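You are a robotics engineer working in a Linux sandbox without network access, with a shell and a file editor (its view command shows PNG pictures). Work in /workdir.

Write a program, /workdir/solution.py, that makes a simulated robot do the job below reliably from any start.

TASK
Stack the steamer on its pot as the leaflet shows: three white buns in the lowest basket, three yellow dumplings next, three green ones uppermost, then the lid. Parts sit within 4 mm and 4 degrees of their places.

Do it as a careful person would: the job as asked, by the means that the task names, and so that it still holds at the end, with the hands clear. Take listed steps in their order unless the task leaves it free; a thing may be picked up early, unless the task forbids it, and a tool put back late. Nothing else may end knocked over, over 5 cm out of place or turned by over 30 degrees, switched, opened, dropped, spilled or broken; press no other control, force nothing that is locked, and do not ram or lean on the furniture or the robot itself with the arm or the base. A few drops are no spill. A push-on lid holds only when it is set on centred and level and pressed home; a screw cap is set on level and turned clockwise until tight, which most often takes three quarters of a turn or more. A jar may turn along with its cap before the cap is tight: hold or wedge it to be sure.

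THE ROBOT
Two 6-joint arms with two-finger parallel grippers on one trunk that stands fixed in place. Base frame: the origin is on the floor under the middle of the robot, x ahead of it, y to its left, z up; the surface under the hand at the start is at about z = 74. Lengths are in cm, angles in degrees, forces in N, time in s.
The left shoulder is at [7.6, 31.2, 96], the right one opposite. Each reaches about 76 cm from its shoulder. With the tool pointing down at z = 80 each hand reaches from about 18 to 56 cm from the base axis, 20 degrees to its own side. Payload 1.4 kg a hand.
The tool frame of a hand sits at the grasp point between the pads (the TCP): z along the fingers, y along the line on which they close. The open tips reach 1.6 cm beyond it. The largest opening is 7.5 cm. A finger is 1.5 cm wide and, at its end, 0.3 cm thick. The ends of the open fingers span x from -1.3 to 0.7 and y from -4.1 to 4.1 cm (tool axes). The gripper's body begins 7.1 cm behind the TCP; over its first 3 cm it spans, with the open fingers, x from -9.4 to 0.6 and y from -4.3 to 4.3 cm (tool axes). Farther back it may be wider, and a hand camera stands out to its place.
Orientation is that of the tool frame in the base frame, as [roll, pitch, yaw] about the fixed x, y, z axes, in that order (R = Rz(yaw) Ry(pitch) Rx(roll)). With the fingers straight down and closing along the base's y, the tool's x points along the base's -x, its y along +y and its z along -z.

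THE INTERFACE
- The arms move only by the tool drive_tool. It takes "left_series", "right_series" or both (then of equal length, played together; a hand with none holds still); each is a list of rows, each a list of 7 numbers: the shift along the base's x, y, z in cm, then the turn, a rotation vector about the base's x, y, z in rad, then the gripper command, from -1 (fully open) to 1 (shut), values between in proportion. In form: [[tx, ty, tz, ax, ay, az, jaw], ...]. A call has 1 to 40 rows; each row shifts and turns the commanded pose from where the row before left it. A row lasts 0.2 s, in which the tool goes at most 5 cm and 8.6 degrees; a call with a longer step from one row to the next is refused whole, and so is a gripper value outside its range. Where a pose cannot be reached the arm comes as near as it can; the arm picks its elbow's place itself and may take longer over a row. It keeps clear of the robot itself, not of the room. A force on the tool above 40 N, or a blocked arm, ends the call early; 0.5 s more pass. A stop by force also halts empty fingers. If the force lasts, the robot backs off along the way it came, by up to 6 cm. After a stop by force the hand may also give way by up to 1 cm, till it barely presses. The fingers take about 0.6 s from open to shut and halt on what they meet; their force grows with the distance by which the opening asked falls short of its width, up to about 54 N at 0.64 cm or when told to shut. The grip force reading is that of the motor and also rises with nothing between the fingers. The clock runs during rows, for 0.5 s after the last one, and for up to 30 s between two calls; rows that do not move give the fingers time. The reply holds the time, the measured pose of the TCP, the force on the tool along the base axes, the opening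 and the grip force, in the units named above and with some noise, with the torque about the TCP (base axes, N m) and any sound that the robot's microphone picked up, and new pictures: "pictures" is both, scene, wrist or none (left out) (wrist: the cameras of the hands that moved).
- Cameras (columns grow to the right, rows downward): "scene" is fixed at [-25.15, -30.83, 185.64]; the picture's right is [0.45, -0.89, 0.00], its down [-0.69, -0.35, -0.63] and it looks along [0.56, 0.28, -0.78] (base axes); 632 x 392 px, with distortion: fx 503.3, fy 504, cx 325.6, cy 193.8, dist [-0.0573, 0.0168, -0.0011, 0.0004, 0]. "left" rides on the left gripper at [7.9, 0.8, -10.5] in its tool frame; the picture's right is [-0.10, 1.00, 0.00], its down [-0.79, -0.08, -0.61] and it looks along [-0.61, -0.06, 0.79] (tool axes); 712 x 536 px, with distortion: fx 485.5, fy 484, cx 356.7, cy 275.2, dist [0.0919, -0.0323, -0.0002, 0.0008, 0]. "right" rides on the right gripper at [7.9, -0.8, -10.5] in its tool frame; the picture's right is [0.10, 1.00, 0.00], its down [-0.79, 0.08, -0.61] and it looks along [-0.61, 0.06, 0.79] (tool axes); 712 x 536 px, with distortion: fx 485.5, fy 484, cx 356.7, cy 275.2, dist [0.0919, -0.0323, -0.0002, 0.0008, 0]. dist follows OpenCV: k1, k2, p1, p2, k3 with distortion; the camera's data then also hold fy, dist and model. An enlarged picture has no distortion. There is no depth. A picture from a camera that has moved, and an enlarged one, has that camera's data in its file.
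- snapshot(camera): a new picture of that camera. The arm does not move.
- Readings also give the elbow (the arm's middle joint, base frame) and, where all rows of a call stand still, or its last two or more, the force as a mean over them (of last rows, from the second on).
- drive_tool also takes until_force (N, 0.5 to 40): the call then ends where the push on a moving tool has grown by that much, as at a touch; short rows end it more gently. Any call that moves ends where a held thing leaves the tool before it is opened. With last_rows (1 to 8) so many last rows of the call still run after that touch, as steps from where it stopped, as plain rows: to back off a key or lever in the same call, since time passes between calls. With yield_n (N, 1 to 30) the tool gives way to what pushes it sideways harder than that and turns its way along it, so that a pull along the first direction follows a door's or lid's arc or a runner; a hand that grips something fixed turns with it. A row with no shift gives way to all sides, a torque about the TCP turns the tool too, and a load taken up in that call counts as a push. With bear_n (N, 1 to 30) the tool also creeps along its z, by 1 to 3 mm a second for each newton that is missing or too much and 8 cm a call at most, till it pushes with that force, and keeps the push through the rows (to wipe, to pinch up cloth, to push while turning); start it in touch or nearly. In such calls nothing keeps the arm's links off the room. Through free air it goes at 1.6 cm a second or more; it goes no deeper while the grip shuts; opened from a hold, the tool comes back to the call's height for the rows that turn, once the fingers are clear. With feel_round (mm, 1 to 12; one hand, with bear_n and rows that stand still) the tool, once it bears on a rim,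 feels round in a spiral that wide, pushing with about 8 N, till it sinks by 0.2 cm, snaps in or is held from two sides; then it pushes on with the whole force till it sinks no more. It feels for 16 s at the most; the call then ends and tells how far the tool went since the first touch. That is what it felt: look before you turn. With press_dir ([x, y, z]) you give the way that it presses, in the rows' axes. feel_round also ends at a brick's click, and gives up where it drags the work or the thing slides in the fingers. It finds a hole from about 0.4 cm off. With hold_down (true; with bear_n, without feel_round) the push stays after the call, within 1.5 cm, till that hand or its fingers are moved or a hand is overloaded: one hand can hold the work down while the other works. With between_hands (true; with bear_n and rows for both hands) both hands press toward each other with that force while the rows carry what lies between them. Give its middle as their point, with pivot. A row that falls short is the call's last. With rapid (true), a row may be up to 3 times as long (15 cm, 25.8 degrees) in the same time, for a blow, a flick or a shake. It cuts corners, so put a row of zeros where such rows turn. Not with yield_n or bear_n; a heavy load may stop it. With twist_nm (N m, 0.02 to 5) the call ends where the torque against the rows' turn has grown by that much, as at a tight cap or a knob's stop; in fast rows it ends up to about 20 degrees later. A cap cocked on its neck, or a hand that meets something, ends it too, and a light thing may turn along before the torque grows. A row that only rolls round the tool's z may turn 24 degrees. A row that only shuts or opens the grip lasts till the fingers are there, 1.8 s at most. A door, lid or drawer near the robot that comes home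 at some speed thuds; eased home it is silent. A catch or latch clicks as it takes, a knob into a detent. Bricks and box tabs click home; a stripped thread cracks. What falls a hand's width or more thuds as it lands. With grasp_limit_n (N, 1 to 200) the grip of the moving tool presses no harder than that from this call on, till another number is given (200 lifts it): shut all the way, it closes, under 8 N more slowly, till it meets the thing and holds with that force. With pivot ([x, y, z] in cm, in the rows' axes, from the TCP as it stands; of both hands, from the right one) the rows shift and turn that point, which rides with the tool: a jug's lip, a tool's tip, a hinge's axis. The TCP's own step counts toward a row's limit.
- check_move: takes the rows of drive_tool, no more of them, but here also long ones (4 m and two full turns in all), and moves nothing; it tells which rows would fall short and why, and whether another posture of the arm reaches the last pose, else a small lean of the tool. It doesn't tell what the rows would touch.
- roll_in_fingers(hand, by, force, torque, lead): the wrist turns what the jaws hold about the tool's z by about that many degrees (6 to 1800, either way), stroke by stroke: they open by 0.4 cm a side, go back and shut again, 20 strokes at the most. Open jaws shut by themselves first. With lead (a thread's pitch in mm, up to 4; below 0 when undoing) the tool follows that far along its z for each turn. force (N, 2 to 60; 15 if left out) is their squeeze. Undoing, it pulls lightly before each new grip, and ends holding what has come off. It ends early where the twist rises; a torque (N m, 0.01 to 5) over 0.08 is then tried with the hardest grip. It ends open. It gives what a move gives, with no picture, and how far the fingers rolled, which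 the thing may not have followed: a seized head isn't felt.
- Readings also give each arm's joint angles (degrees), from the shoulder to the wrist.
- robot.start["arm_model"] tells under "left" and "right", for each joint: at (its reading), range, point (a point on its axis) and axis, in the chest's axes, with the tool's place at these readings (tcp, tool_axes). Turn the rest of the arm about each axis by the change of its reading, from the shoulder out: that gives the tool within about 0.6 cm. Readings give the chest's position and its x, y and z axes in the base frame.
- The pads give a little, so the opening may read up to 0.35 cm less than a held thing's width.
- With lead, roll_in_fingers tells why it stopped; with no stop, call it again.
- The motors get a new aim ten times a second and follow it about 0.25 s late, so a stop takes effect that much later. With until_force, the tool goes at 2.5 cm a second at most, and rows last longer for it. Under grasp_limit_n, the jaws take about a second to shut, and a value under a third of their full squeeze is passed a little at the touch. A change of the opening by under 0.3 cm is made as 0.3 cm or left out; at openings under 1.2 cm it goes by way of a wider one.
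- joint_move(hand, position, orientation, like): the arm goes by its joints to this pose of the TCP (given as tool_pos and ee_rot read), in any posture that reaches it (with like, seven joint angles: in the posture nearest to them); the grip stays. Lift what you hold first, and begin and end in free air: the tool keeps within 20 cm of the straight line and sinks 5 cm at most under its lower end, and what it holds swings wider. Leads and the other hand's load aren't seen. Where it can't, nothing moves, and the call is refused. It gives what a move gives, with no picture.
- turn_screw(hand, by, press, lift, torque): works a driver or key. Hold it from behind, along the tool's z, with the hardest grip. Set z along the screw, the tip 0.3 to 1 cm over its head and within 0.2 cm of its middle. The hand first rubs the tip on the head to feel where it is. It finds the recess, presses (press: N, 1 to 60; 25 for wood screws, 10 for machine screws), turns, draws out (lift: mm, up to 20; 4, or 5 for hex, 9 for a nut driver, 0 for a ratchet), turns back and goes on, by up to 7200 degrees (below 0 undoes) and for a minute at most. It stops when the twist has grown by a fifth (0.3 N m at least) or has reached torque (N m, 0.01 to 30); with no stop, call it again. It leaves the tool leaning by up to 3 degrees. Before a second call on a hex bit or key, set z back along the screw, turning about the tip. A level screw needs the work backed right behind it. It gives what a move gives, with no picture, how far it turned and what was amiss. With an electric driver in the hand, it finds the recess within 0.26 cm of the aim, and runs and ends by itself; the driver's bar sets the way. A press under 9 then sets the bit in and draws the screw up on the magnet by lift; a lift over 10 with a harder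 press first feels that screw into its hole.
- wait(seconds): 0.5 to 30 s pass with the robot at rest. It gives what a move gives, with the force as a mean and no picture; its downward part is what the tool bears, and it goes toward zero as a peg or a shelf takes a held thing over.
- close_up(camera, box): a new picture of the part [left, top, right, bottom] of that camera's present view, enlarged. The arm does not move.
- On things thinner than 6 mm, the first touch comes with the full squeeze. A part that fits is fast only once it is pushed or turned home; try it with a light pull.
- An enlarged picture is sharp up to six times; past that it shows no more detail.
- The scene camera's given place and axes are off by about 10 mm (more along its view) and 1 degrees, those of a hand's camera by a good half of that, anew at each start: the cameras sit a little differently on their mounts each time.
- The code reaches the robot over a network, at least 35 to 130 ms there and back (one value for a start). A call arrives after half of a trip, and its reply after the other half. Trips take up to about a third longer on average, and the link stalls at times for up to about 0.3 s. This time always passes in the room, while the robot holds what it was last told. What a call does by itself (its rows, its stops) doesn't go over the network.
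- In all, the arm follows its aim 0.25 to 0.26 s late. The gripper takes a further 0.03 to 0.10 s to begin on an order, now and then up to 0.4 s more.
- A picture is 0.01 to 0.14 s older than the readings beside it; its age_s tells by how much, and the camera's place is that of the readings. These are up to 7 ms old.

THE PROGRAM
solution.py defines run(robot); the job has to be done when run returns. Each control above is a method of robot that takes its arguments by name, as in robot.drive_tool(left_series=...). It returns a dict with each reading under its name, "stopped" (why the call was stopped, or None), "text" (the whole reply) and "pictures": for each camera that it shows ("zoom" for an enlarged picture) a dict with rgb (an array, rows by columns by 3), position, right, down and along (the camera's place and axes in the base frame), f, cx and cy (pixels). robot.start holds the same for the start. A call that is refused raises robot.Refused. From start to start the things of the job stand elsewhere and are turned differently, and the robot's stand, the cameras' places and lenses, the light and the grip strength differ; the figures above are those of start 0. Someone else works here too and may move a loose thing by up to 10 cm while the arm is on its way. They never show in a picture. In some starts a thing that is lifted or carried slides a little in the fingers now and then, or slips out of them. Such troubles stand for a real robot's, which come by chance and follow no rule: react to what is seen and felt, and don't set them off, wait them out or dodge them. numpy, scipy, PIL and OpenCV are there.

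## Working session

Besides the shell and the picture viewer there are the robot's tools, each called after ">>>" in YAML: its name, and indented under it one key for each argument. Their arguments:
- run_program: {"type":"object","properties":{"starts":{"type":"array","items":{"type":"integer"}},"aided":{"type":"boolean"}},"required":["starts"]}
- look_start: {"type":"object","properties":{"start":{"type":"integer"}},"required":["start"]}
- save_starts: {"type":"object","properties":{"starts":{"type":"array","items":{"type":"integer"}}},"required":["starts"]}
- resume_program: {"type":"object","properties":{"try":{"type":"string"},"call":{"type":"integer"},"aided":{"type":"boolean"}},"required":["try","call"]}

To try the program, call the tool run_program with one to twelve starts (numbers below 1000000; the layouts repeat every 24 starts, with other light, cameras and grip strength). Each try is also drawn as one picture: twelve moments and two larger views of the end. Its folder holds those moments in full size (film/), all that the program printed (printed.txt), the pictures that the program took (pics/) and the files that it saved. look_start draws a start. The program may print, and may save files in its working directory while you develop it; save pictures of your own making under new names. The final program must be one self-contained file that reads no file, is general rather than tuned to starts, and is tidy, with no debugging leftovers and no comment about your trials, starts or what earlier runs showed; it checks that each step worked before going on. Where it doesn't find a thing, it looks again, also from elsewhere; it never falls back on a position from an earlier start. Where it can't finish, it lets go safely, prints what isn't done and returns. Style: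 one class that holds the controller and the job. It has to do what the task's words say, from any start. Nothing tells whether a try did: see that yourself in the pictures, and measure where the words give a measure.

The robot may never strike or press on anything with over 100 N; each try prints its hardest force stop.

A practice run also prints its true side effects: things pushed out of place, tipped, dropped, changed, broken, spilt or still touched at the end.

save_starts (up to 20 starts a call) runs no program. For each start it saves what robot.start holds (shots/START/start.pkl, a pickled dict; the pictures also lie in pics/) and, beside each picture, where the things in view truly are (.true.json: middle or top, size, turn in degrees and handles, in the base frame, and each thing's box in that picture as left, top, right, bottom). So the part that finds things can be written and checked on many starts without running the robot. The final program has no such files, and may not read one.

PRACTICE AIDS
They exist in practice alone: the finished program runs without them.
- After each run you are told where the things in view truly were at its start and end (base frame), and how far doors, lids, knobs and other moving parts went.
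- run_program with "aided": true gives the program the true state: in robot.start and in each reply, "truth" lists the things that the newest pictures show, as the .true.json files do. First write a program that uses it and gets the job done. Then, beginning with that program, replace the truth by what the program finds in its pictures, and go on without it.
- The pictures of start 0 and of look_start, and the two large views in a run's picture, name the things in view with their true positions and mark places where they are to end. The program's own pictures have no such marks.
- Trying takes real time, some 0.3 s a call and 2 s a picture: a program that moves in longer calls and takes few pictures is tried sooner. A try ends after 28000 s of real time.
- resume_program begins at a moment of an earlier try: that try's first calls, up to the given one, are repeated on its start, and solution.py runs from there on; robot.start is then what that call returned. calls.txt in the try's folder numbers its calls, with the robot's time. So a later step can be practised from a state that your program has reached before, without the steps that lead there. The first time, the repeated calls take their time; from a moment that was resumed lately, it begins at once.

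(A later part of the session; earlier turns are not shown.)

```bash
cd /workdir; cat src/a_head.py src/b_est.py
```

```text
"""Stack the dumpling steamer on its pot as the leaflet shows.

Both hand cameras look at the table. One Kalman filter matches the outlines of the
parts to the pictures and so learns where the parts are and how each arm truly
differs from its readings. Every part is then picked, measured in the hand, set
down and checked, in the order of the leaflet. Lengths are in cm, angles in degrees.
"""
from contextlib import suppress

import cv2
import numpy as np
from numpy.linalg import inv, norm
from scipy.spatial.distance import cdist
from scipy.spatial.transform import Rotation


class Record:
    """A bundle of named values."""

    def __init__(self, **values):
        self.__dict__.update(values)


class Setback(Exception):
    """A step did not work out as planned."""


# ---------------------------------------------------------------- the robot
HANDS = ("left", "right")
OTHER = {"left": "right", "right": "left"}
SIDE = {"left": 1, "right": -1}
UP = np.array([0.0, 0.0, 1.0])
AXES = np.eye(3)[[2, 1, 1, 1, 0, 2]]
UPPER_ARM, FOREARM, ELBOW_SET = 26.4, np.hypot(6, 24.5), np.arctan2(6, 24.5)
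STRETCH = 51.0                                   # shoulder to wrist, just short of straight
JOINT_LOW = np.array([-100, -80, 15, -83, -82, -113])
JOINT_HIGH = np.array([100, 112, 165, 83, 82, 113])
FRICTION = np.array([0.33, 0.2, 0.5, 0.65, 0.58, 0.77])  # how far an unloaded joint trails its aim
DRAG = np.array([0, 0.14, 0.09, 0.35, 1.2, 0])           # and how much farther for each N m on it
DROOP = np.array([0, 0.04, 0.02, 0.1, 0.7, 0])           # how far it gives to each N m of the arm's weight
GIVE = np.array([0.7, 0.7, 0.7, 5.7, 5.7, 5.7])          # and to each N m of a load
DRIFT = np.array([0.03, 0.03, 0.03, 0.05, 0.05, 0.05])   # how far the commanded pose may stray from its record
SHOULDER_LIFT = np.eye(6)[1]
BACKLASH = np.array([0.18, 0.075, 0.02, 0.02, 0.07, 0.05])
LEAD_IN = 1.2 * np.eye(6)[0]                     # a last swing that takes up the backlash of the first joint
LINK_MASSES = ((1, (0, 0, 13), 1.2), (2, (-5, 0, 12), 1.0), (3, (0, 0, 5), 0.45),
               (4, (0, 0, 1), 0.4), (5, (0, 0, 7), 0.7))
FULL_OPENING = 7.5
TRUNK_FRONT, TRUNK_TOP = 15.0, 94.0
ARM_MARGIN = 2.0                                 # extra room between the two arms
VIEW_LEAD = 22.0                                 # from the fingers' line to the clear part of the picture
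FINGERTIP = (0.55, 0.13, 1.6)                    # x, y beyond the pad, z

# What the filter learns about an arm, six numbers each: usual value and spread.
ARM_ERRORS = {
    "zero": (np.zeros(6), [2, 2, 2, 2.5, 2.5, 2.5]),
    "stand": (np.zeros(6), [1, 1, 1, 1, 1, 1]),
    "mount": (np.zeros(6), [0.5, 0.5, 0.5, 0.7, 0.7, 0.7]),
    "play": (BACKLASH, [0.02, 0.03, 0.03, 0.03, 0.04, 0.04]),
    "sag": ([0, 0.04, 0.03, 0.35, 0.8, 0.5], [0.01, 0.04, 0.04, 0.25, 0.4, 0.3]),
    "wobble": (np.zeros(6), [0.06, 0.06, 0.06, 0.1, 0.1, 0.1]),
    "illusion": (np.zeros(6), [0.1, 0.1, 0.1, 2, 2, 2]),   # how far off a dumpling seems between the fingers
}

# ---------------------------------------------------------------- the parts
TABLE, BOARD_TOP = 74.0, 75.2
FOOT, FLOOR = 0.8, 1.2                           # a basket's foot and slats, above its bottom
WALL = 7.55                                      # radius of the middle of a basket's wall
RING = 3.65                                      # radius on which the dumplings sit
LAYERS = ("bun", "shumai", "green")

# rings: (radius, height, half that shows it); hull: (radius, height) of a convex body;
# solids: (inner radius, outer radius, bottom, top); spots: (radius, height) showing the tint.
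SHAPES = {
    "pot": Record(
        radius=8.3, height=6.0, tint="plain", spots=[(7.8, 6.0)],
        rings=[(8.27, 6.0, "far"), (8.3, 6.0, "near"), (7.35, 5.82, "far face"), (7.42, 5.96, "near face")],
        sides=[], solids=[(7.3, 8.3, 0, 6.0), (0, 7.4, 0, 0.3)]),
    "basket": Record(
        radius=7.9, height=5.8, tint="yellow", spots=[(7.55, 5.8)],
        rings=[(8.0, 5.8, "far"), (7.97, 5.78, "near"), (7.28, 5.67, "far face"), (7.31, 5.74, "near face"),
               (7.97, 0.77, "near")],
        sides=[(7.95, 1.2, 5.5)], solids=[(7.2, 7.9, FOOT, 5.8), (0, 7.0, 0, FLOOR)]),
    "lid": Record(
        radius=7.9, height=5.9, tint="yellow", spots=[(5.0, 3.6)],
        rings=[(8.0, 2.93, "far"), (7.98, 2.98, "near"), (7.98, 0.79, "near")],
        sides=[(7.97, 1.1, 2.8)], solids=[(0, 7.9, FOOT, 3.1), (0, 5.0, 0, 3.8), (0, 3.0, 0, 4.1), (0, 1.2, 0, 5.9)]),
    "bun": Record(
        radius=2.3, height=3.4, tint="white", spots=[(1.0, 2.6)],
        hull=[(1.5, 0), (2.0, .3), (2.22, .8), (2.29, 1.35), (2.2, 1.95), (1.76, 2.55), (1.05, 2.97), (.48, 3.4)], sides=[],
        solids=[(0, 2.3, 0, 1.9), (0, 1.8, 0, 2.6), (0, 0.9, 0, 3.4)]),
    "shumai": Record(
        radius=1.85, height=3.2, tint="pink", spots=[(0.8, 3.0)],
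        hull=[(1.55, 0), (1.77, .3), (1.8, 1.0), (1.78, 2.9)], sides=[],
        solids=[(0, 1.85, 0, 3.2)]),
    "green": Record(
        radius=2.0, height=3.2, tint="green", spots=[(0.9, 2.4)],
        hull=[(1.3, 0), (1.75, .28), (1.95, .75), (2.0, 1.27), (1.92, 1.85), (1.54, 2.4), (.92, 2.8), (.42, 3.2)], sides=[],
        solids=[(0, 2.0, 0, 1.8), (0, 1.6, 0, 2.45), (0, 0.8, 0, 3.2)]),
}
HANDLE = np.array([(8.5, 2.2), (9.6, 2.05), (10.3, 1.3), (10.3, -1.3), (9.6, -2.05), (8.5, -2.2)])
HANDLE_HEIGHT, HANDLE_WIRE = 4.75, 0.33
BOARD_SIZE = np.array([40.0, 12.0])
LEAFLET_BEHIND, LEAFLET_LEAN, LEAFLET_TOP = 13.5, 0.45, 101.0
WORK_AREA = ((16, 94), (-32, 54))

# How a part is held: at which height and where on the fingers, how wide they may read on it and when
# just clear of it, and how hard they grip; its mass (kg).
HOLDS = {
    "basket": Record(height=4.9, pinch=(0, 0, 0), widths=(0.33, 1.05), loose=1.55, force=35, mass=0.09),
    "lid": Record(height=5.25, pinch=(0, 0, 1.0), widths=(1.6, 2.65), loose=3.2, force=25, mass=0.08),
    "bun": Record(height=1.35, pinch=(0.3, 0, 0.9), widths=(2.8, 4.7), loose=5.1, force=2, mass=0.03),
    "shumai": Record(height=2.1, pinch=(0.3, 0, 0.85), widths=(2.0, 3.8), loose=4.15, force=4, mass=0.02),
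    "green": Record(height=1.27, pinch=(0.3, 0, 0.9), widths=(2.3, 4.1), loose=4.5, force=2, mass=0.02),
}
DROPS = (0, 0.4, 0.8)                            # heights over the slats at which a dumpling may be let go
LIFT = 3.5                                       # how far above its grip a hand is clear of a part
PARTS = {"basket": 3, "lid": 1, "pot": 1, "green": 3, "shumai": 3, "bun": 3}

# Tolerances of a trim: shifts along and turns about x, y, z.
ROUGH = (0.25, 0.25, 0.6, 2.5, 2.5, 2.5)
GRASPING = (0.15, 0.15, 0.18, 2.5, 2.5, 2.5)
AIMING = (0.08, 0.08, 0.2, 3, 3, 3)
SETTING = (0.12, 0.12, 0.27, 5, 5, 5)
SEATING = (0.09, 0.09, 0.2, 1.3, 1.3, 1.3)

# How far a placed part may be off: sideways, in height, in tilt and in the turn of its slats.
SOFT_LIMITS, LIMITS, TASK_LIMITS = (0.31, 0.4, 10, 1), (0.24, 0.25, 2.5, 2), (0.4, 0.4, 4, 4)

# Tool poses well above the table: place, heading, tilt.
PARKED = {"left": ((27, 44, 98), 0, 10), "right": ((28, -30, 98), 0, 10)}
SURVEY = {
    "left": (((44, 20, 98), -35, 12), ((50, 30, 94), -70, 15), ((58, 34, 97), 5, 32), ((60, 20, 96), -10, 35),
             ((52, 8, 98), -35, 25), ((36, 8, 95), -75, 12)),
    "right": (((40, 2, 96), 45, 18), ((52, -4, 98), 45, 32), ((42, -14, 97), 0, 14), ((27, -10, 96), 50, 2),
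              ((30, 2, 96), 20, 14), ((44, 2, 94), 80, 25)),
}
SEARCH_PLACES = ((50, 16), (36, 0), (60, 30), (74, 34), (76, 16), (62, 2), (48, -14), (28, -10), (36, -24))

OUTLINE_ERROR = np.array([0.03, 0.03, 0.03, 0.2, 0.2, 0.2])
SOFT_OUTLINE_ERROR = np.array([0.05, 0.05, 0.05, 3, 3, 3])

# Spreads of a thing's pose: shifts along x, y, z and tilts about x, y.
STANDING = (1.0, 1.0, 0.02, 0.1, 0.1)            # newly found on a flat top
NUDGED = (0.5, 0.5, 0.05, 0.5, 0.5)              # touched where it stands
SHIFTED = (0.25, 0.25, 0.05, 0.5, 0.5)           # touched in the stack
CARRIED = (0.08, 0.04, 0.08, 0.8, 0.8)           # after a move in the fingers
SLID = (0.7, 0.7, 0.7, 6, 6)                     # after a slide in the fingers, or askew in the stack


# ---------------------------------------------------------------- geometry
def frame(shift=(0, 0, 0), turn=(0, 0, 0)):
    """Transforms from shifts and rotation vectors. Like all helpers here, it takes stacks."""
    shift, turn = np.broadcast_arrays(np.asarray(shift, float), np.asarray(turn, float))
    pose = np.zeros(shift.shape[:-1] + (4, 4))
    rotation = Rotation.from_rotvec(np.radians(turn).reshape(-1, 3)).as_matrix()
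    pose[..., :3, :3] = rotation.reshape(shift.shape[:-1] + (3, 3))
    pose[..., :3, 3] = shift
    pose[..., 3, 3] = 1
    return pose


def nudge(six):
    return frame(six[..., :3], six[..., 3:])


def spin(axis, angle):
    return frame(turn=np.asarray(angle, float)[..., None] * np.eye(3)[axis])


def apply(pose, points):
    return np.asarray(points) @ np.swapaxes(pose[..., :3, :3], -1, -2) + pose[..., None, :3, 3]


def step(start, end):
    """The shift and the rotation vector, in outer axes, from one pose to another."""
    rotation = end[..., :3, :3] @ np.swapaxes(start[..., :3, :3], -1, -2)
    turn = Rotation.from_matrix(rotation.reshape(-1, 3, 3)).as_rotvec(degrees=True)
    return np.concatenate([end[..., :3, 3] - start[..., :3, 3], turn.reshape(rotation.shape[:-1])], -1)


def unit(vectors):
    return vectors / np.maximum(norm(vectors, axis=-1, keepdims=True), 1e-9)


def level(angle):
    angle = np.radians(angle)
    return np.stack([np.cos(angle), np.sin(angle), 0 * angle], -1)


def bearing(vector):
    return np.degrees(np.arctan2(vector[..., 1], vector[..., 0]))


def wrap(angle, period=360):
    return (angle + period / 2) % period - period / 2


def grid(*axes):
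    return [a.ravel() for a in np.meshgrid(*axes, indexing="ij")]


def tool_pose(place, heading, tilt):
    """Fingers down, then raised by tilt toward heading; the camera hangs below and behind."""
    return frame(place) @ spin(2, heading) @ spin(1, 180 - np.asarray(tilt, float))


# ---------------------------------------------------------------- the arm as it reads
def shoulder(hand):
    return np.array([6.0, 30.0 * SIDE[hand], 96.0])


def links(hand, joints):
    """The frames of the six joints and of the tool."""
    origins = (shoulder(hand), (2, 0, 0), (0, 0, UPPER_ARM), (-6, 0, 24.5), (0, 0, 7.41), (0, 0, 0))
    frames = [np.eye(4)]
    for i, origin in enumerate(origins):
        frames.append(frames[-1] @ frame(origin, joints[..., i, None] * AXES[i]))
    return frames[1:] + [frames[-1] @ frame((4.4, 0, 16.62))]


def forward(hand, joints):
    return links(hand, joints)[-1]


def inverse(hand, pose):
    """Joint angles for a tool pose, and the room left to the arm's limits (below 0: out of reach)."""
    x_axis, z_axis = pose[..., :3, 0], pose[..., :3, 2]
    wrist = pose[..., :3, 3] - 4.4 * x_axis - 16.62 * z_axis - shoulder(hand)
    swing = bearing(wrist)
    ahead, across = level(swing), level(swing + 90)
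    pitch = np.arctan2((z_axis * ahead).sum(-1), z_axis[..., 2]) % (2 * np.pi)
    out = norm(wrist[..., :2], axis=-1) - 2 - 7.41 * np.sin(pitch)
    up = wrist[..., 2] - 7.41 * np.cos(pitch)
    span = np.hypot(out, up)
    bend = np.arccos(np.clip((span ** 2 - UPPER_ARM ** 2 - FOREARM ** 2) / (2 * UPPER_ARM * FOREARM), -1, 1))
    lean = np.arctan2(out, up) - np.arctan2(FOREARM * np.sin(bend), UPPER_ARM + FOREARM * np.cos(bend))
    unrolled = ahead * np.cos(pitch)[..., None] - np.sin(pitch)[..., None] * UP
    roll = np.arctan2((np.cross(unrolled, x_axis) * z_axis).sum(-1), (unrolled * x_axis).sum(-1))
    yaw = -np.arcsin(np.clip((z_axis * across).sum(-1), -1, 1))
    elbow = bend + ELBOW_SET
    joints = np.degrees(np.stack([np.radians(swing), lean, elbow, pitch - lean - elbow, yaw, roll], -1))
    room = np.minimum(joints - JOINT_LOW, JOINT_HIGH - joints).min(-1) / 5
    return joints, np.minimum(room, STRETCH - span)


def weight_torques(hand, joints, masses=LINK_MASSES):
    frames = links(hand, joints)
    torques = np.zeros(joints.shape)
    for link, centre, mass in masses:
        centre = apply(frames[link], [centre])[..., 0, :]
        for j in range(min(link + 1, 6)):
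            moment = np.cross(centre - frames[j][..., :3, 3], (0, 0, -0.0981 * mass))
            torques[..., j] += (moment * (frames[j][..., :3, :3] @ AXES[j])).sum(-1)
    return torques


def above(hand, pose, height, tip=0):
    """Tool poses raised by a height and tipped up on the way, as a stretched arm has to lift them."""
    place = pose[..., :3, 3]
    sideways = level(bearing(place - shoulder(hand)) - 90)
    return frame(place + height * UP, np.asarray(0.9 * height + tip)[..., None] * sideways) @ frame(-place) @ pose


def finger(side, opening):
    """Points on the edges of one wedge-shaped finger, in the tool frame."""
    low, high = np.arange(1.6, -7.1, -0.43), np.array([1.6, 1, 0.3, -0.5, -1.4, -2.4, -3.9, -5, -7])
    z = np.r_[low, high]
    x = np.r_[0.65 + 0 * low, np.interp(-high, [-1.6, 0.3, 2.4, 3.9, 5, 7], [-0.7, -2.3, -4.4, -6.2, -8.6, -9.4])]
    thickness = np.interp(-z, [-1.6, -0.8, 1.1, 2.5, 7], [0.3, 0.45, 0.52, 1.05, 2.4])
    return np.vstack([np.c_[x, side * (opening / 2 + t), z] for t in (0 * z, thickness)])


# ---------------------------------------------------------------- pictures
def project(view, points):
    """Pixels of points given in the camera's frame."""
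    depth = np.maximum(points[..., 2], 1.0)
    x, y = points[..., 0] / depth, points[..., 1] / depth
    k1, k2, p1, p2 = view.distortion[:4]
    r2 = np.minimum(x * x + y * y, 1.5)
    gain = 1 + r2 * (k1 + k2 * r2)
    return np.stack([x * gain + 2 * p1 * x * y + p2 * (r2 + 2 * x * x),
                     y * gain + 2 * p2 * x * y + p1 * (r2 + 2 * y * y)], -1) * view.focal + view.centre


def lookup(image, pixels, *layer):
    """Values of an image (or of layers of a stack of images) at the nearest pixels."""
    rows, columns = image.shape[-2:]
    return image[(*layer, np.clip(pixels[..., 1] + 0.5, 0, rows - 1).astype(int),
                  np.clip(pixels[..., 0] + 0.5, 0, columns - 1).astype(int))]


def edge_maps(soft):
    """For eight directions, how surely an edge runs near each pixel (fine and coarse), and the grain."""
    gx, gy = (cv2.Sobel(soft, cv2.CV_32F, *order, scale=0.125) for order in ((1, 0), (0, 1)))
    xx, xy, yy = (cv2.blur((a * b).sum(2), (3, 3)) for a, b in ((gx, gx), (gx, gy), (gy, gy)))
    grain = max(0.12, 2.5 * float(np.sqrt(np.percentile(xx + yy, 30))))
    fine, coarse = [], []
    for c, s, _ in level(np.arange(8) * 22.5).tolist():
        across = c * c * xx + 2 * c * s * xy + s * s * yy
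        strength = np.sqrt(np.maximum(across - 4 * (xx + yy - across), 0))
        sure = (255 * strength / (strength + grain)).astype(np.uint8)
        fine.append(cv2.blur(sure, (3, 3)))
        coarse.append(cv2.blur(cv2.dilate(sure, np.ones((7, 7))), (5, 5)))
< truncated lines 305-542 >
...otion[thing.part][:3]
        self.covariance = self.covariance + motion @ motion.T

    def riders(self, thing):
        """The placed parts that rest on a thing, directly or not."""
        direct = [slot.thing for slot in self.slots if slot.thing and slot.below.thing is thing]
        return direct + [rider for part in direct for rider in self.riders(part)]

    def is_placed(self, thing):
        return any(slot.thing is thing for slot in self.slots)

    def uncovered(self):
        """All things but those under a placed basket or lid."""
        covered = [slot.below for slot in self.slots if slot.thing and slot.kind not in LAYERS]
        covered += [slot for slot in self.slots if slot.kind in LAYERS and slot.below in covered]
        return [thing for thing in self.things if thing not in [slot.thing for slot in covered]]

    def leave(self, thing, height, spread):
        """Hand a held thing over to the room, level at a height. Its place keeps its tie to the arm's errors."""
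        pose = self.pose(thing)
        origin = frame((*pose[:2, 3], height), bearing(pose[:3, 0]) * UP)
        change = np.eye(len(self.state))
        change[thing.part] = 0
        change[thing.part][:2] = self.slopes(lambda state: (inv(origin) @ self.pose(thing, state))[..., :2, 3])[1]
        self.covariance = change @ self.covariance @ change.T
        self.state[thing.part] = 0
        thing.origin, thing.hand = origin, None
        self.loosen(thing, spread)

    def slopes(self, function):
        values = function(self.state + np.vstack([0 * self.state, 0.01 * np.eye(len(self.state))]))
        return values[0], (values[1:] - values[0]).T / 0.01

    def correct(self, predict, measured, noise):
        """An iterated Kalman update with a measurement of predict(state)."""
        before = self.state
        for _ in range(3):
            expected, slopes = self.slopes(predict)
            gain = np.linalg.solve(slopes @ self.covariance @ slopes.T + noise, slopes @ self.covariance).T
            self.state = before + gain @ (measured - expected + slopes @ (self.state - before))
        self.covariance = self.covariance - gain @ slopes @ self.covariance
        self.covariance = (self.covariance + self.covariance.T) / 2

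    # ------------------------------------------------------------ seeing
    def develop(self, hand, picture):
        rgb = np.asarray(picture["rgb"])
        soft = cv2.GaussianBlur(np.sqrt(rgb.astype(np.float32)), (0, 0), 0.8)
        fine, coarse, grain = edge_maps(soft)
        return Record(hand=hand, posture=dict(self.posture), soft=soft, fine=fine, coarse=coarse, grain=grain,
                      tints=tint_maps(rgb), distortion=picture["dist"], seen=[],
                      focal=np.array([picture["f"], picture["fy"]]), centre=np.array([picture["cx"], picture["cy"]]))

    def enter(self, view):
        """Go to the moment of a view, and mark the pixels that the robot itself does not cover."""
        self.assume(view.posture)
        view.pose = self.camera(view.hand)
        view.clear = np.zeros(view.soft.shape[:2], np.uint8)
        view.clear[6:-60, 6:-6] = 1
        for hand in HANDS:
            into_view = inv(view.pose) @ self.tool(hand)
            for side in (-1, 1):
                points = apply(into_view, finger(side, self.posture[hand].opening))
                if points[:, 2].min() > 2:
                    hull = cv2.convexHull(project(view, points).astype(np.int32))
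                    cv2.fillConvexPoly(view.clear, hull, 0)
                    cv2.polylines(view.clear, [hull], True, 0, 8)
        centres, radii = self.bulk(OTHER[view.hand], self.posture[OTHER[view.hand]].joints)
        centres = apply(inv(view.pose), centres)
        for centre, pixel, radius in zip(centres, project(view, centres), radii):
            if centre[2] > 4 and abs(pixel).max() < 2000:
                cv2.circle(view.clear, pixel.astype(int).tolist(), int(radius * view.focal[0] / centre[2]), 0, -1)

    def unhidden(self, view, points, skip=None):
        """Which of these points in the room no known thing hides."""
        shown = np.ones(len(points), bool)
        for thing in self.things:
            if thing is not skip:
                local = apply(inv(self.pose(thing)), np.vstack([points, view.pose[:3, 3]]))
                shown &= ~blocks(thing.kind, local[:-1], local[-1])
        return shown

    def visible(self, view, kind, pose, skip=None):
        """The part of an outline that no other part hides or borders on, for a pose in the camera's frame."""
        eye = inv(pose)[:3, 3]
        points, tangents = outline(kind, eye)
        nearest = 4 if skip and skip.hand else 9
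        in_room = apply(view.pose @ pose, points)
        keep = self.unhidden(view, in_room, skip) & (apply(pose, points)[:, 2] > nearest)
        if kind not in LAYERS:
            keep &= ~blocks(kind, points, eye)
            for other in self.things:
                if other is not skip and other.kind not in LAYERS:
                    keep &= distance(other.kind, apply(inv(self.pose(other)), in_room)) > 0.7
        return points[keep], tangents[keep]

    def hunt(self, view, pose, spread, points, tangents):
        """The change of pose, within its spread, that lays an outline best on the picture's edges."""
        best, factor = np.zeros(6), np.linalg.cholesky(spread)
        trials = self.random.normal(size=(40, 6)) @ factor.T
        blur = np.median(project(view, apply(pose @ nudge(trials), points)).std(0).max(1))
        count, width = int(np.clip(25 * blur ** 2, 200, 5000)), 1.5
        while blur * width > 1.5:
            trials = best + width * self.random.normal(size=(count, 6)) @ factor.T
            trials[count // 2] = best
            maps = view.coarse if blur * width > 6 else view.fine
            total, shown = edge_score(view, maps, pose @ nudge(trials), points, tangents)
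            oddness = (np.linalg.solve(factor, trials.T) ** 2).sum(0)
            best = trials[np.argmax(total / np.maximum(shown, 0.7 * shown[count // 2] + 1) - 0.003 * oddness)]
            count, width = 400, 0.55 * width
        return best

    def match(self, view, thing, least_support=0.55, most_oddness=40):
        """Fit a thing's outline to a view and learn from it. True if found, None if out of sight."""
        def apparent(state):
            illusion = pinched * state[..., self.arms[view.hand].errors["illusion"]]
            return inv(self.camera(view.hand, state)) @ self.pose(thing, state) @ nudge(illusion)

        def relative(state):
            return step(np.eye(4), inv(pose) @ apparent(state))

        soft = thing.kind in LAYERS
        pinched = soft and thing.hand == view.hand
        view.pose = self.camera(view.hand)
        pose = apparent(self.state)
        points, tangents = self.visible(view, thing.kind, pose, thing)
        needed = 14 if pinched else 8 if soft and thing.hand else 18 if soft else 40
        if lookup(view.clear, project(view, apply(pose, points))).sum() < needed or pose[2, 3] > 60:
            return None
        error = np.diag(SOFT_OUTLINE_ERROR if soft else OUTLINE_ERROR) ** 2
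        size_error = inv(pose)[:3, 3] * (0.008 if pinched else 0.02 if soft else 0.002)
        error[:3, :3] += np.outer(size_error, size_error)
        slopes = self.slopes(relative)[1]
        spread = slopes @ self.covariance @ slopes.T + error
        spread[5], spread[:, 5], spread[5, 5] = 0, 0, 1e-4
        change = self.hunt(view, pose, spread, points, tangents)
        scale = max(1.0, 25 / pose[2, 3]) * (1.5 if soft else 1)
        for reach in (3.5, 2.5, 2, 2):
            points, tangents = self.visible(view, thing.kind, pose @ nudge(change), thing)
            pixels, normals = edge_pixels(view, pose @ nudge(change), points, tangents)
            keep = lookup(view.clear, pixels) > 0
            if keep.sum() < 0.7 * needed:
                return None
            points, pixels, normals = points[keep], pixels[keep], normals[keep]
            offsets, found = trace(view, pixels, normals, reach * scale)
            moved = project(view, apply(pose @ nudge(change + 0.01 * np.eye(6)), points))
            rows, more = ((moved - pixels) * normals).sum(2).T / 0.01, np.zeros(6)
            for _ in range(4):
                misfit = offsets - rows @ more
                weights = found / (1 + (misfit / (0.3 * reach * scale)) ** 2) / (0.7 * scale) ** 2
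                certainty = rows.T @ (rows * weights[:, None]) + 1e-4 * np.eye(6)
                pull = rows.T @ (weights * offsets)
                more = np.linalg.solve(certainty + inv(spread), pull - inv(spread) @ change)
            change = change + more
        support = np.mean(found & (abs(misfit) < 1.2 * scale))
        oddness = change @ inv(spread) @ change
        view.log = getattr(view, "log", []) + [(thing, support, oddness, len(points), pixels, found)]  # DEV
        if support < least_support or oddness > most_oddness:
            return False
        self.correct(relative, change - more + np.linalg.solve(certainty, pull), inv(certainty) + error)
        return True

    def study(self, view):
        """Match all known things to a view, the best known first. One that does not fit may have moved a little."""
        self.enter(view)
        view.seen = []
        doubt = np.diag(self.covariance)
        for thing in sorted(self.uncovered(), key=lambda t: (bool(t.hand), t.kind in LAYERS, doubt[t.part][:3].sum())):
            found = self.match(view, thing, most_oddness=20)
            if found is False:
                before = self.covariance
                self.loosen(thing, SLID if thing.hand else SHIFTED if self.is_placed(thing) else NUDGED)
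                if not view.seen:
                    wobble = self.arms[view.hand].errors["wobble"]
                    self.covariance[wobble, wobble] += np.diag(ARM_ERRORS["wobble"][1]) ** 2 * 9
                found = self.match(view, thing, least_support=0.7, most_oddness=20)
                if not found:
                    self.covariance = before
                    thing.misses += 1
            if found:
                thing.misses = 0
                view.seen.append(thing)
        for thing in view.seen:
            if thing.kind == "basket" and not self.riders(thing):
                self.read_slats(view, thing)
        return view

    def learn_fingertips(self, views):
        """The fingertips stay dark in all views of a camera; they tell how it sits on the hand."""
        view = views[0]
        mean = np.mean([v.soft.mean(2) for v in views], 0)
        opening = view.posture[view.hand].opening
        for side in (-1, 1):
            tip = np.array([FINGERTIP]) * (1, side, 1) + (0, side * opening / 2, 0)
            column, row = project(view, apply(inv(self.mount(view.hand)), tip))[0].astype(int)
            top, left = max(row - 80, 0), max(column - 80, 0)
            window = mean[top:row + 120, left:column + 80]
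            dark = window < (np.percentile(window, 8) + np.percentile(window[:60], 50)) / 2
            labels = cv2.connectedComponents(dark.astype(np.uint8))[1]
            rows, columns = np.nonzero(labels == np.bincount(labels[-1], labels[-1] > 0).argmax())
            if rows.min() > 0:
                pixel = (left + columns[rows < rows.min() + 3].mean(), top + rows.min())
                self.correct(lambda state: project(view, apply(inv(self.mount(view.hand, state)), tip))[..., 0, :],
                             np.array(pixel), 2.0 ** 2 * np.eye(2))

    def coloured_spots(self, view):
        """The green dumplings and the pink tops of the yellow ones: (kind, height, pixel, place)."""
        spots = []
        for kind, height, radius in (("green", 1.5, 1.85), ("shumai", 2.8, 1.2)):
            mask = cv2.morphologyEx(view.tints[SHAPES[kind].tint].astype(np.uint8), cv2.MORPH_CLOSE, np.ones((5, 5)))
            _, _, boxes, centres = cv2.connectedComponentsWithStats(mask)
            for (left, top, width, tall, area), pixel in zip(boxes[1:], centres[1:]):
                ray = view.pose[:3, :3] @ np.r_[(pixel - view.centre) / view.focal, 1]
                depth = (BOARD_TOP + height - view.pose[2, 3]) / min(ray[2], -0.1)
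                size = max(width, tall) * depth / view.focal[0] / 2
                whole = min(left, top) > 0 and view.clear[top:top + tall, left:left + width].mean() > 0.97
                if whole and area > 0.6 * width * tall and 0.7 < size / radius < 1.4 and depth < 55:
                    spots.append((kind, height, pixel, view.pose[:3, 3] + depth * ray - (0, 0, height)))
        return spots

    def rough_in(self, views):
        """Bring the arms' errors down to millimetres, with the coloured dumplings as landmarks."""
        for view in views:
            self.enter(view)
            spots = self.coloured_spots(view)
            pairs = [(i, thing, self.place(thing) - spot[3]) for i, spot in enumerate(spots)
                     for thing in self.things if thing.kind == spot[0]]
            shifts = np.array([shift for _, _, shift in pairs]).reshape(-1, 3)
            known = {}
            if len(pairs) and norm(shifts, axis=1).min() < 10:
                agree = norm(shifts[:, None] - shifts, axis=2) < 2.5
                best = np.argmax(agree.sum(1) - norm(shifts, axis=1) / 5 - 9 * (norm(shifts, axis=1) > 10))
                known = {i: thing for (i, thing, _), same in zip(pairs, agree[best]) if same}
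            for i in sorted(range(len(spots)), key=lambda i: i not in known):
                kind, height, pixel, place = spots[i]
                thing = known.get(i) or self.add(kind, place, (10, 10, 0.1, 0.1, 0.1))
                self.correct(lambda state: project(view, apply(
                    inv(self.camera(view.hand, state)) @ self.pose(thing, state), [(0, 0, height)]))[..., 0, :],
                    pixel, 2.5 ** 2 * np.eye(2))
        self.things = []

    def bulk(self, hand, joints):
        """Balls (centres, radii) that cover an arm's links, gripper body and camera."""
        lens = self.mount(hand)[:3]
        balls = [(-0.6, y, -8.5, 1.6) for y in (-4.5, -1.5, 1.5, 4.5)]
        balls += [(x, y, -8.5, 2.0) for x in (-4, -8) for y in (-4, 0, 4)]
        balls += [(-4.4, 0, z, 3.4) for z in (-11.5, -14.5, -17.5)]
        balls += [(*(lens[:, 3] - behind * lens[:, 2]), radius) for behind, radius in ((0.6, 1.2), (2.3, 1.8))]
        balls += [(x, 0, -12.3, 0.9) for x in (0.5, 2.5, 4.5, 6.5)]
        balls = np.array(balls)
        frames = links(hand, joints + self.state[self.arms[hand].errors["zero"]])
        centres = [apply(self.tool(hand, joints=joints), balls[:, :3]),
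                   apply(frames[1], [(0, 0, z) for z in (14, 20, UPPER_ARM)]),
                   apply(frames[2], [(-6, 0, z) for z in (0, 6, 12, 18, 24.5)]),
                   apply(frames[3], [(0, 0, 4), (-3.5, 0, 7.4), (-7, 0, 7.4)])]
        return np.concatenate(centres, -2), np.r_[balls[:, 3], [4.0] * 11]
```

```bash
cd /workdir; sed -n 300,440p src/a_head.py; sed -n 1,110p src/b_est.py
```

```text
        across = c * c * xx + 2 * c * s * xy + s * s * yy
        strength = np.sqrt(np.maximum(across - 4 * (xx + yy - across), 0))
        sure = (255 * strength / (strength + grain)).astype(np.uint8)
        fine.append(cv2.blur(sure, (3, 3)))
        coarse.append(cv2.blur(cv2.dilate(sure, np.ones((7, 7))), (5, 5)))
    return np.array(fine), np.array(coarse), grain


def tint_maps(rgb):
    """Which pixels have which colour, with the greys of the picture taken as neutral."""
    log = np.log(cv2.GaussianBlur(rgb.astype(np.float32), (0, 0), 1.2) + 6)
    red, blue, light = log[..., 0] - log[..., 1], log[..., 2] - log[..., 1], log.mean(2)
    grey = (light > np.percentile(light, 50)) & (abs(red) < 0.25) & (abs(blue) < 0.3)
    white = light.max()
    if grey.any():
        red, blue, white = red - np.median(red[grey]), blue - np.median(blue[grey]), np.median(light[grey])
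    plain = (abs(red) < 0.15) & (blue > -0.2)
    return {"green": (red < -0.14) & (blue < -0.25), "pink": (red > 0.14) & (blue > -0.22),
            "yellow": (red > -0.02) & (blue < -0.16), "plain": plain,
            "white": plain & (light > white - 0.6)}


def outline(kind, eye):
    """Points and tangents of the edges that a part shows to an eye, all in the part's frame."""
    shape = SHAPES[kind]
    points, tangents = [], []
    if kind in LAYERS:
        sight = eye - (0, 0, shape.height / 2)
        first = unit(np.cross(sight, (1e-3, 0, 1)))
        circle = level(np.arange(0, 361, 2.0))
        normals = circle[:, :1] * first + circle[:, 1:2] * np.cross(unit(sight), first)
        normals = unit(normals + sight * 0.85 * shape.radius / (sight @ sight))
        radii, heights = np.array(shape.hull).T
        outermost = (np.outer(norm(normals[:, :2], axis=1), radii) + np.outer(normals[:, 2], heights)).argmax(1)
        edge = np.c_[unit(normals[:, :2]) * radii[outermost, None], heights[outermost]]
        lengths = np.r_[0, np.cumsum(norm(np.cross(np.diff(edge, axis=0), unit(sight)), axis=1))]
        edge = np.stack([np.interp(np.arange(40) / 40 * lengths[-1], lengths, column) for column in edge.T], 1)
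        points.append(edge)
        tangents.append(unit(np.roll(edge, 1, 0) - np.roll(edge, -1, 0)))
    else:
        outward = level(np.arange(0, 360, np.clip(norm(eye) / 6, 2, 5)))
        for radius, height, half in shape.rings:
            ring = outward * radius + (0, 0, height)
            sight = unit(eye - ring)
            keep = (sight * outward).sum(1) * (1 if "near" in half else -1) > 0.02
            if "face" in half:
                keep &= sight[:, 2] > 0.25
            points.append(ring[keep])
            tangents.append(np.cross(UP, outward[keep]))
    for radius, bottom, top in shape.sides:
        heights = np.arange(bottom, top, 0.4)
        if norm(eye[:2]) > max(1.1 * radius, 0.5 * eye[2]):
            for side in (-1, 1):
                angle = bearing(eye) + side * np.degrees(np.arccos(radius / norm(eye[:2])))
                points.append(radius * level(angle) + np.outer(heights, UP))
                tangents.append(np.tile(UP, (len(heights), 1)))
    return np.vstack(points), np.vstack(tangents)


def distance(kind, points):
    """How far points lie outside a part (below 0: inside), in the part's frame."""
    radius, height = np.hypot(points[..., 0], points[..., 1]), points[..., 2]
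    least = np.inf
    for inner, outer, bottom, top in SHAPES[kind].solids:
        out = np.maximum(radius - outer, inner - radius) if inner else radius - outer
        up = np.maximum(height - top, bottom - height)
        least = np.minimum(least, np.hypot(np.maximum(out, 0), np.maximum(up, 0)) + np.minimum(np.maximum(out, up), 0))
    return least


def surface(kind):
    """Points on a part's rims, in its frame."""
    circle = level(np.arange(0, 360, 30.0 if kind in LAYERS else 12.0))
    rims = SHAPES[kind].hull[:4] if kind in LAYERS else [(7.0, 0), (7.9, FOOT), SHAPES[kind].rings[0][:2]]
    return np.vstack([radius * circle + (0, 0, height) for radius, height in rims])


def body_grip(kind, heading, tilt, roll):
    """The tool's pose in the frame of a dumpling or the lid that it holds."""
    hold = HOLDS[kind]
    return tool_pose(hold.height * UP, heading, tilt) @ spin(2, roll) @ frame(np.negative(hold.pinch))


def wall_grip(heading, tilt, side):
    """The tool's pose in the frame of a basket whose wall it pinches."""
    height = HOLDS["basket"].height + np.clip(0.02 * (tilt - 45), -0.2, 0.4)
    return tool_pose(WALL * level(heading + 90 * side) + 0.15 * level(heading) + np.outer(height, UP), heading, tilt)


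def blocks(kind, points, eye):
    """Which points a part hides from an eye, all in the part's frame."""
    ray = eye - points
    hidden = np.zeros(len(points), bool)
    a, b = (ray[:, :2] ** 2).sum(1) + 1e-9, (ray[:, :2] * points[:, :2]).sum(1)
    for inner, outer, bottom, top in SHAPES[kind].solids:
        radius = (inner + outer) / 2 if inner else outer - 0.15
        root = np.sqrt(np.maximum(b * b - a * ((points[:, :2] ** 2).sum(1) - radius ** 2), 0))
        enter, leave = (-b - root) / a, (-b + root) / a
        for first, last in ((enter, enter), (leave, leave)) if inner else ((enter, leave),):
            first, last = np.maximum(first, 0), np.minimum(last, 1)
            heights = points[:, 2] + np.array([first, last]) * ray[:, 2]
            hidden |= (root > 0) & (first <= last) & (heights.max(0) > bottom + 0.05) & (heights.min(0) < top - 0.12)
    return hidden


def edge_pixels(view, pose, points, tangents):
    """Pixels of edge points of a part at a pose in the camera's frame, and the normals there."""
    pixels = project(view, apply(pose, points))
    along = unit(project(view, apply(pose, points + 0.05 * tangents)) - pixels)
    return pixels, along[..., ::-1] * (1, -1)


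def edge_score(view, maps, poses, points, tangents):
    """For each pose, the summed edge strength under the outline and the number of points in view."""
    normals = edge_pixels(view, poses[len(poses) // 2], points, tangents)[1]
    directions = np.round(bearing(normals) / 22.5).astype(int) % 8
    pixels = project(view, apply(poses, points))
    shown = lookup(view.clear, pixels) > 0
    return (lookup(maps, pixels, directions) * shown).sum(1) / 255, shown.sum(1)


def trace(view, pixels, normals, reach):
    """How far along each normal the picture's edge lies, and whether there is one."""
    offsets = np.arange(-reach - 1, reach + 1.1, 0.5)
    line = pixels[:, None] + offsets[:, None] * normals[:, None]
    along = normals[:, None, ::-1] * (1, -1)
    colours = sum(cv2.remap(view.soft, (line + k * along).astype(np.float32), None, cv2.INTER_LINEAR)
                  for k in (-2, 0, 2)) / 3
    slope, offsets = norm(colours[:, 2:] - colours[:, :-2], axis=2), offsets[1:-1]
    peaks = (slope[:, 1:-1] >= slope[:, :-2]) & (slope[:, 1:-1] >= slope[:, 2:])
    best = np.argmax(peaks * slope[:, 1:-1] * np.exp(-0.5 * (offsets[1:-1] / reach) ** 2), 1)
    rows = np.arange(len(pixels))
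    before, at, after = (slope[rows, best + k] for k in range(3))
    shift = 0.25 * (before - after) / np.minimum(before - 2 * at + after, -1e-6)
    return offsets[best + 1] + np.clip(shift, -0.25, 0.25), peaks[rows, best] & (at > view.grain)


class Steamer:
    """The controller and the job."""

    def __init__(self, robot):
        self.robot = robot
        self.random = np.random.default_rng(0)
        self.things, self.slots, self.homes, self.last_places = [], [], [], {}
        self.board = self.leaflet = self.handles = None
        self.base = Record(kind="pot", thing=None)
        self.state = np.concatenate([usual for _ in HANDS for usual, _ in ARM_ERRORS.values()]).astype(float)
        self.covariance = np.diag(np.concatenate([spread for _ in HANDS for _, spread in ARM_ERRORS.values()]) ** 2)
        self.arms, self.posture = {}, {}
        for i, hand in enumerate(HANDS):
            joints = self.read_joints(robot.start, hand)
            first = 6 * len(ARM_ERRORS) * i
            self.arms[hand] = Record(
                aim=joints.copy(), jaw=-1.0, extra_lag=np.zeros((2, 6)), load=None, retreat=0,
                mount=inv(self.read_pose(robot.start, hand)) @ self.read_camera(robot.start["pictures"][hand]),
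                errors={name: slice(first + 6 * k, first + 6 * k + 6) for k, name in enumerate(ARM_ERRORS)})
            self.posture[hand] = Record(joints=joints, slack=np.zeros(6), opening=FULL_OPENING)

    # ------------------------------------------------------------ readings
    @staticmethod
    def read_pose(reply, hand):
        turn = Rotation.from_euler("xyz", reply[hand + "_ee_rot"], degrees=True).as_rotvec(degrees=True)
        return frame(reply[hand + "_tool_pos"], turn)

    @staticmethod
    def read_camera(picture):
        axes = np.array([picture["right"], picture["down"], picture["along"]], float).T
        return frame(picture["position"], Rotation.from_matrix(axes).as_rotvec(degrees=True))

    def read_joints(self, reply, hand):
        """The joint readings, sharpened by the tool's place, which is read more finely."""
        joints = np.array(reply[hand + "_joint angles"], float)[[0, 1, 3, 4, 5, 6]] - (0, 0, 0, 0, 90, 0)
        if hand == "left":
            joints *= (-1, 1, 1, 1, -1, -1)
        pose = forward(hand, joints)
        slopes = step(pose, forward(hand, joints + 0.01 * np.eye(6)))[:, :3] / 0.01
        miss = reply[hand + "_tool_pos"] - pose[:3, 3]
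        return joints + slopes @ np.linalg.solve(slopes.T @ slopes + 0.02 * np.eye(3), miss)

    # ------------------------------------------------------------ the estimate
    def assume(self, posture):
        """Take the arms to be in this posture; the part of their error that is local fades."""
        for hand in HANDS:
            keep = np.exp(-norm(posture[hand].joints - self.posture[hand].joints) / 20)
            wobble = self.arms[hand].errors["wobble"]
            self.state[wobble] *= keep
            self.covariance[wobble] *= keep
            self.covariance[:, wobble] *= keep
            self.covariance[wobble, wobble] += (1 - keep ** 2) * np.diag(ARM_ERRORS["wobble"][1]) ** 2
        self.posture = dict(posture)

    def tool(self, hand, state=None, joints=None):
        """Where the tool truly is at the present joint readings, or would be at others."""
        state = self.state if state is None else state
        joints = self.posture[hand].joints if joints is None else joints
        error = {name: state[..., part] for name, part in self.arms[hand].errors.items()}
        true = (joints + error["zero"] + error["play"] * self.posture[hand].slack
                + error["sag"] * weight_torques(hand, joints))
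        stand = frame(shoulder(hand)) @ nudge(error["stand"]) @ frame(-shoulder(hand))
        return stand @ forward(hand, true) @ frame((0, 0, -12)) @ nudge(error["wobble"]) @ frame((0, 0, 12))

    def mount(self, hand, state=None):
        state = self.state if state is None else state
        return self.arms[hand].mount @ nudge(state[..., self.arms[hand].errors["mount"]])

    def camera(self, hand, state=None):
        return self.tool(hand, state) @ self.mount(hand, state)

    def own_pose(self, thing, state=None):
        """A thing's pose in the frame of the hand that holds it, else in the room."""
        five = (self.state if state is None else state)[..., thing.part]
        return thing.origin @ frame(five[..., :3], five[..., [3, 4, 4]] * (1, 1, 0))

    def pose(self, thing, state=None):
        pose = self.own_pose(thing, state)
        return self.tool(thing.hand, state) @ pose if thing.hand else pose

    def place(self, thing):
        return self.pose(thing)[:3, 3]

    def add(self, kind, place, spread=STANDING):
        size = len(self.state)
        self.state, self.covariance = np.pad(self.state, (0, 5)), np.pad(self.covariance, (0, 5))
        thing = Record(part=slice(size, size + 5), kind=kind, hand=None, misses=0, slats=0.0, slats_doubt=np.inf)
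        self.things.append(thing)
        self.reset(thing, frame(place), spread)
        return thing

    def reset(self, thing, pose, spread, hand=None):
        """Forget where a thing was, and expect it near this pose in the room or in a hand."""
        thing.origin, thing.hand = pose, hand
        self.forget(thing.part, np.diag(spread) ** 2)

    def forget(self, part, covariance):
        self.state[part] = self.covariance[part] = self.covariance[:, part] = 0
        self.covariance[part, part] = covariance

    def loosen(self, thing, spread):
        """Allow that a thing has moved, and with it what is stacked on it."""
        motion = np.zeros((len(self.state), 5))
        motion[thing.part] = np.diag(spread)
        for rider in self.riders(thing):
            motion[rider.part][:3] = (inv(rider.origin) @ thing.origin)[:3, :3] @ motion[thing.part][:3]
        self.covariance = self.covariance + motion @ motion.T

    def riders(self, thing):
        """The placed parts that rest on a thing, directly or not."""
```

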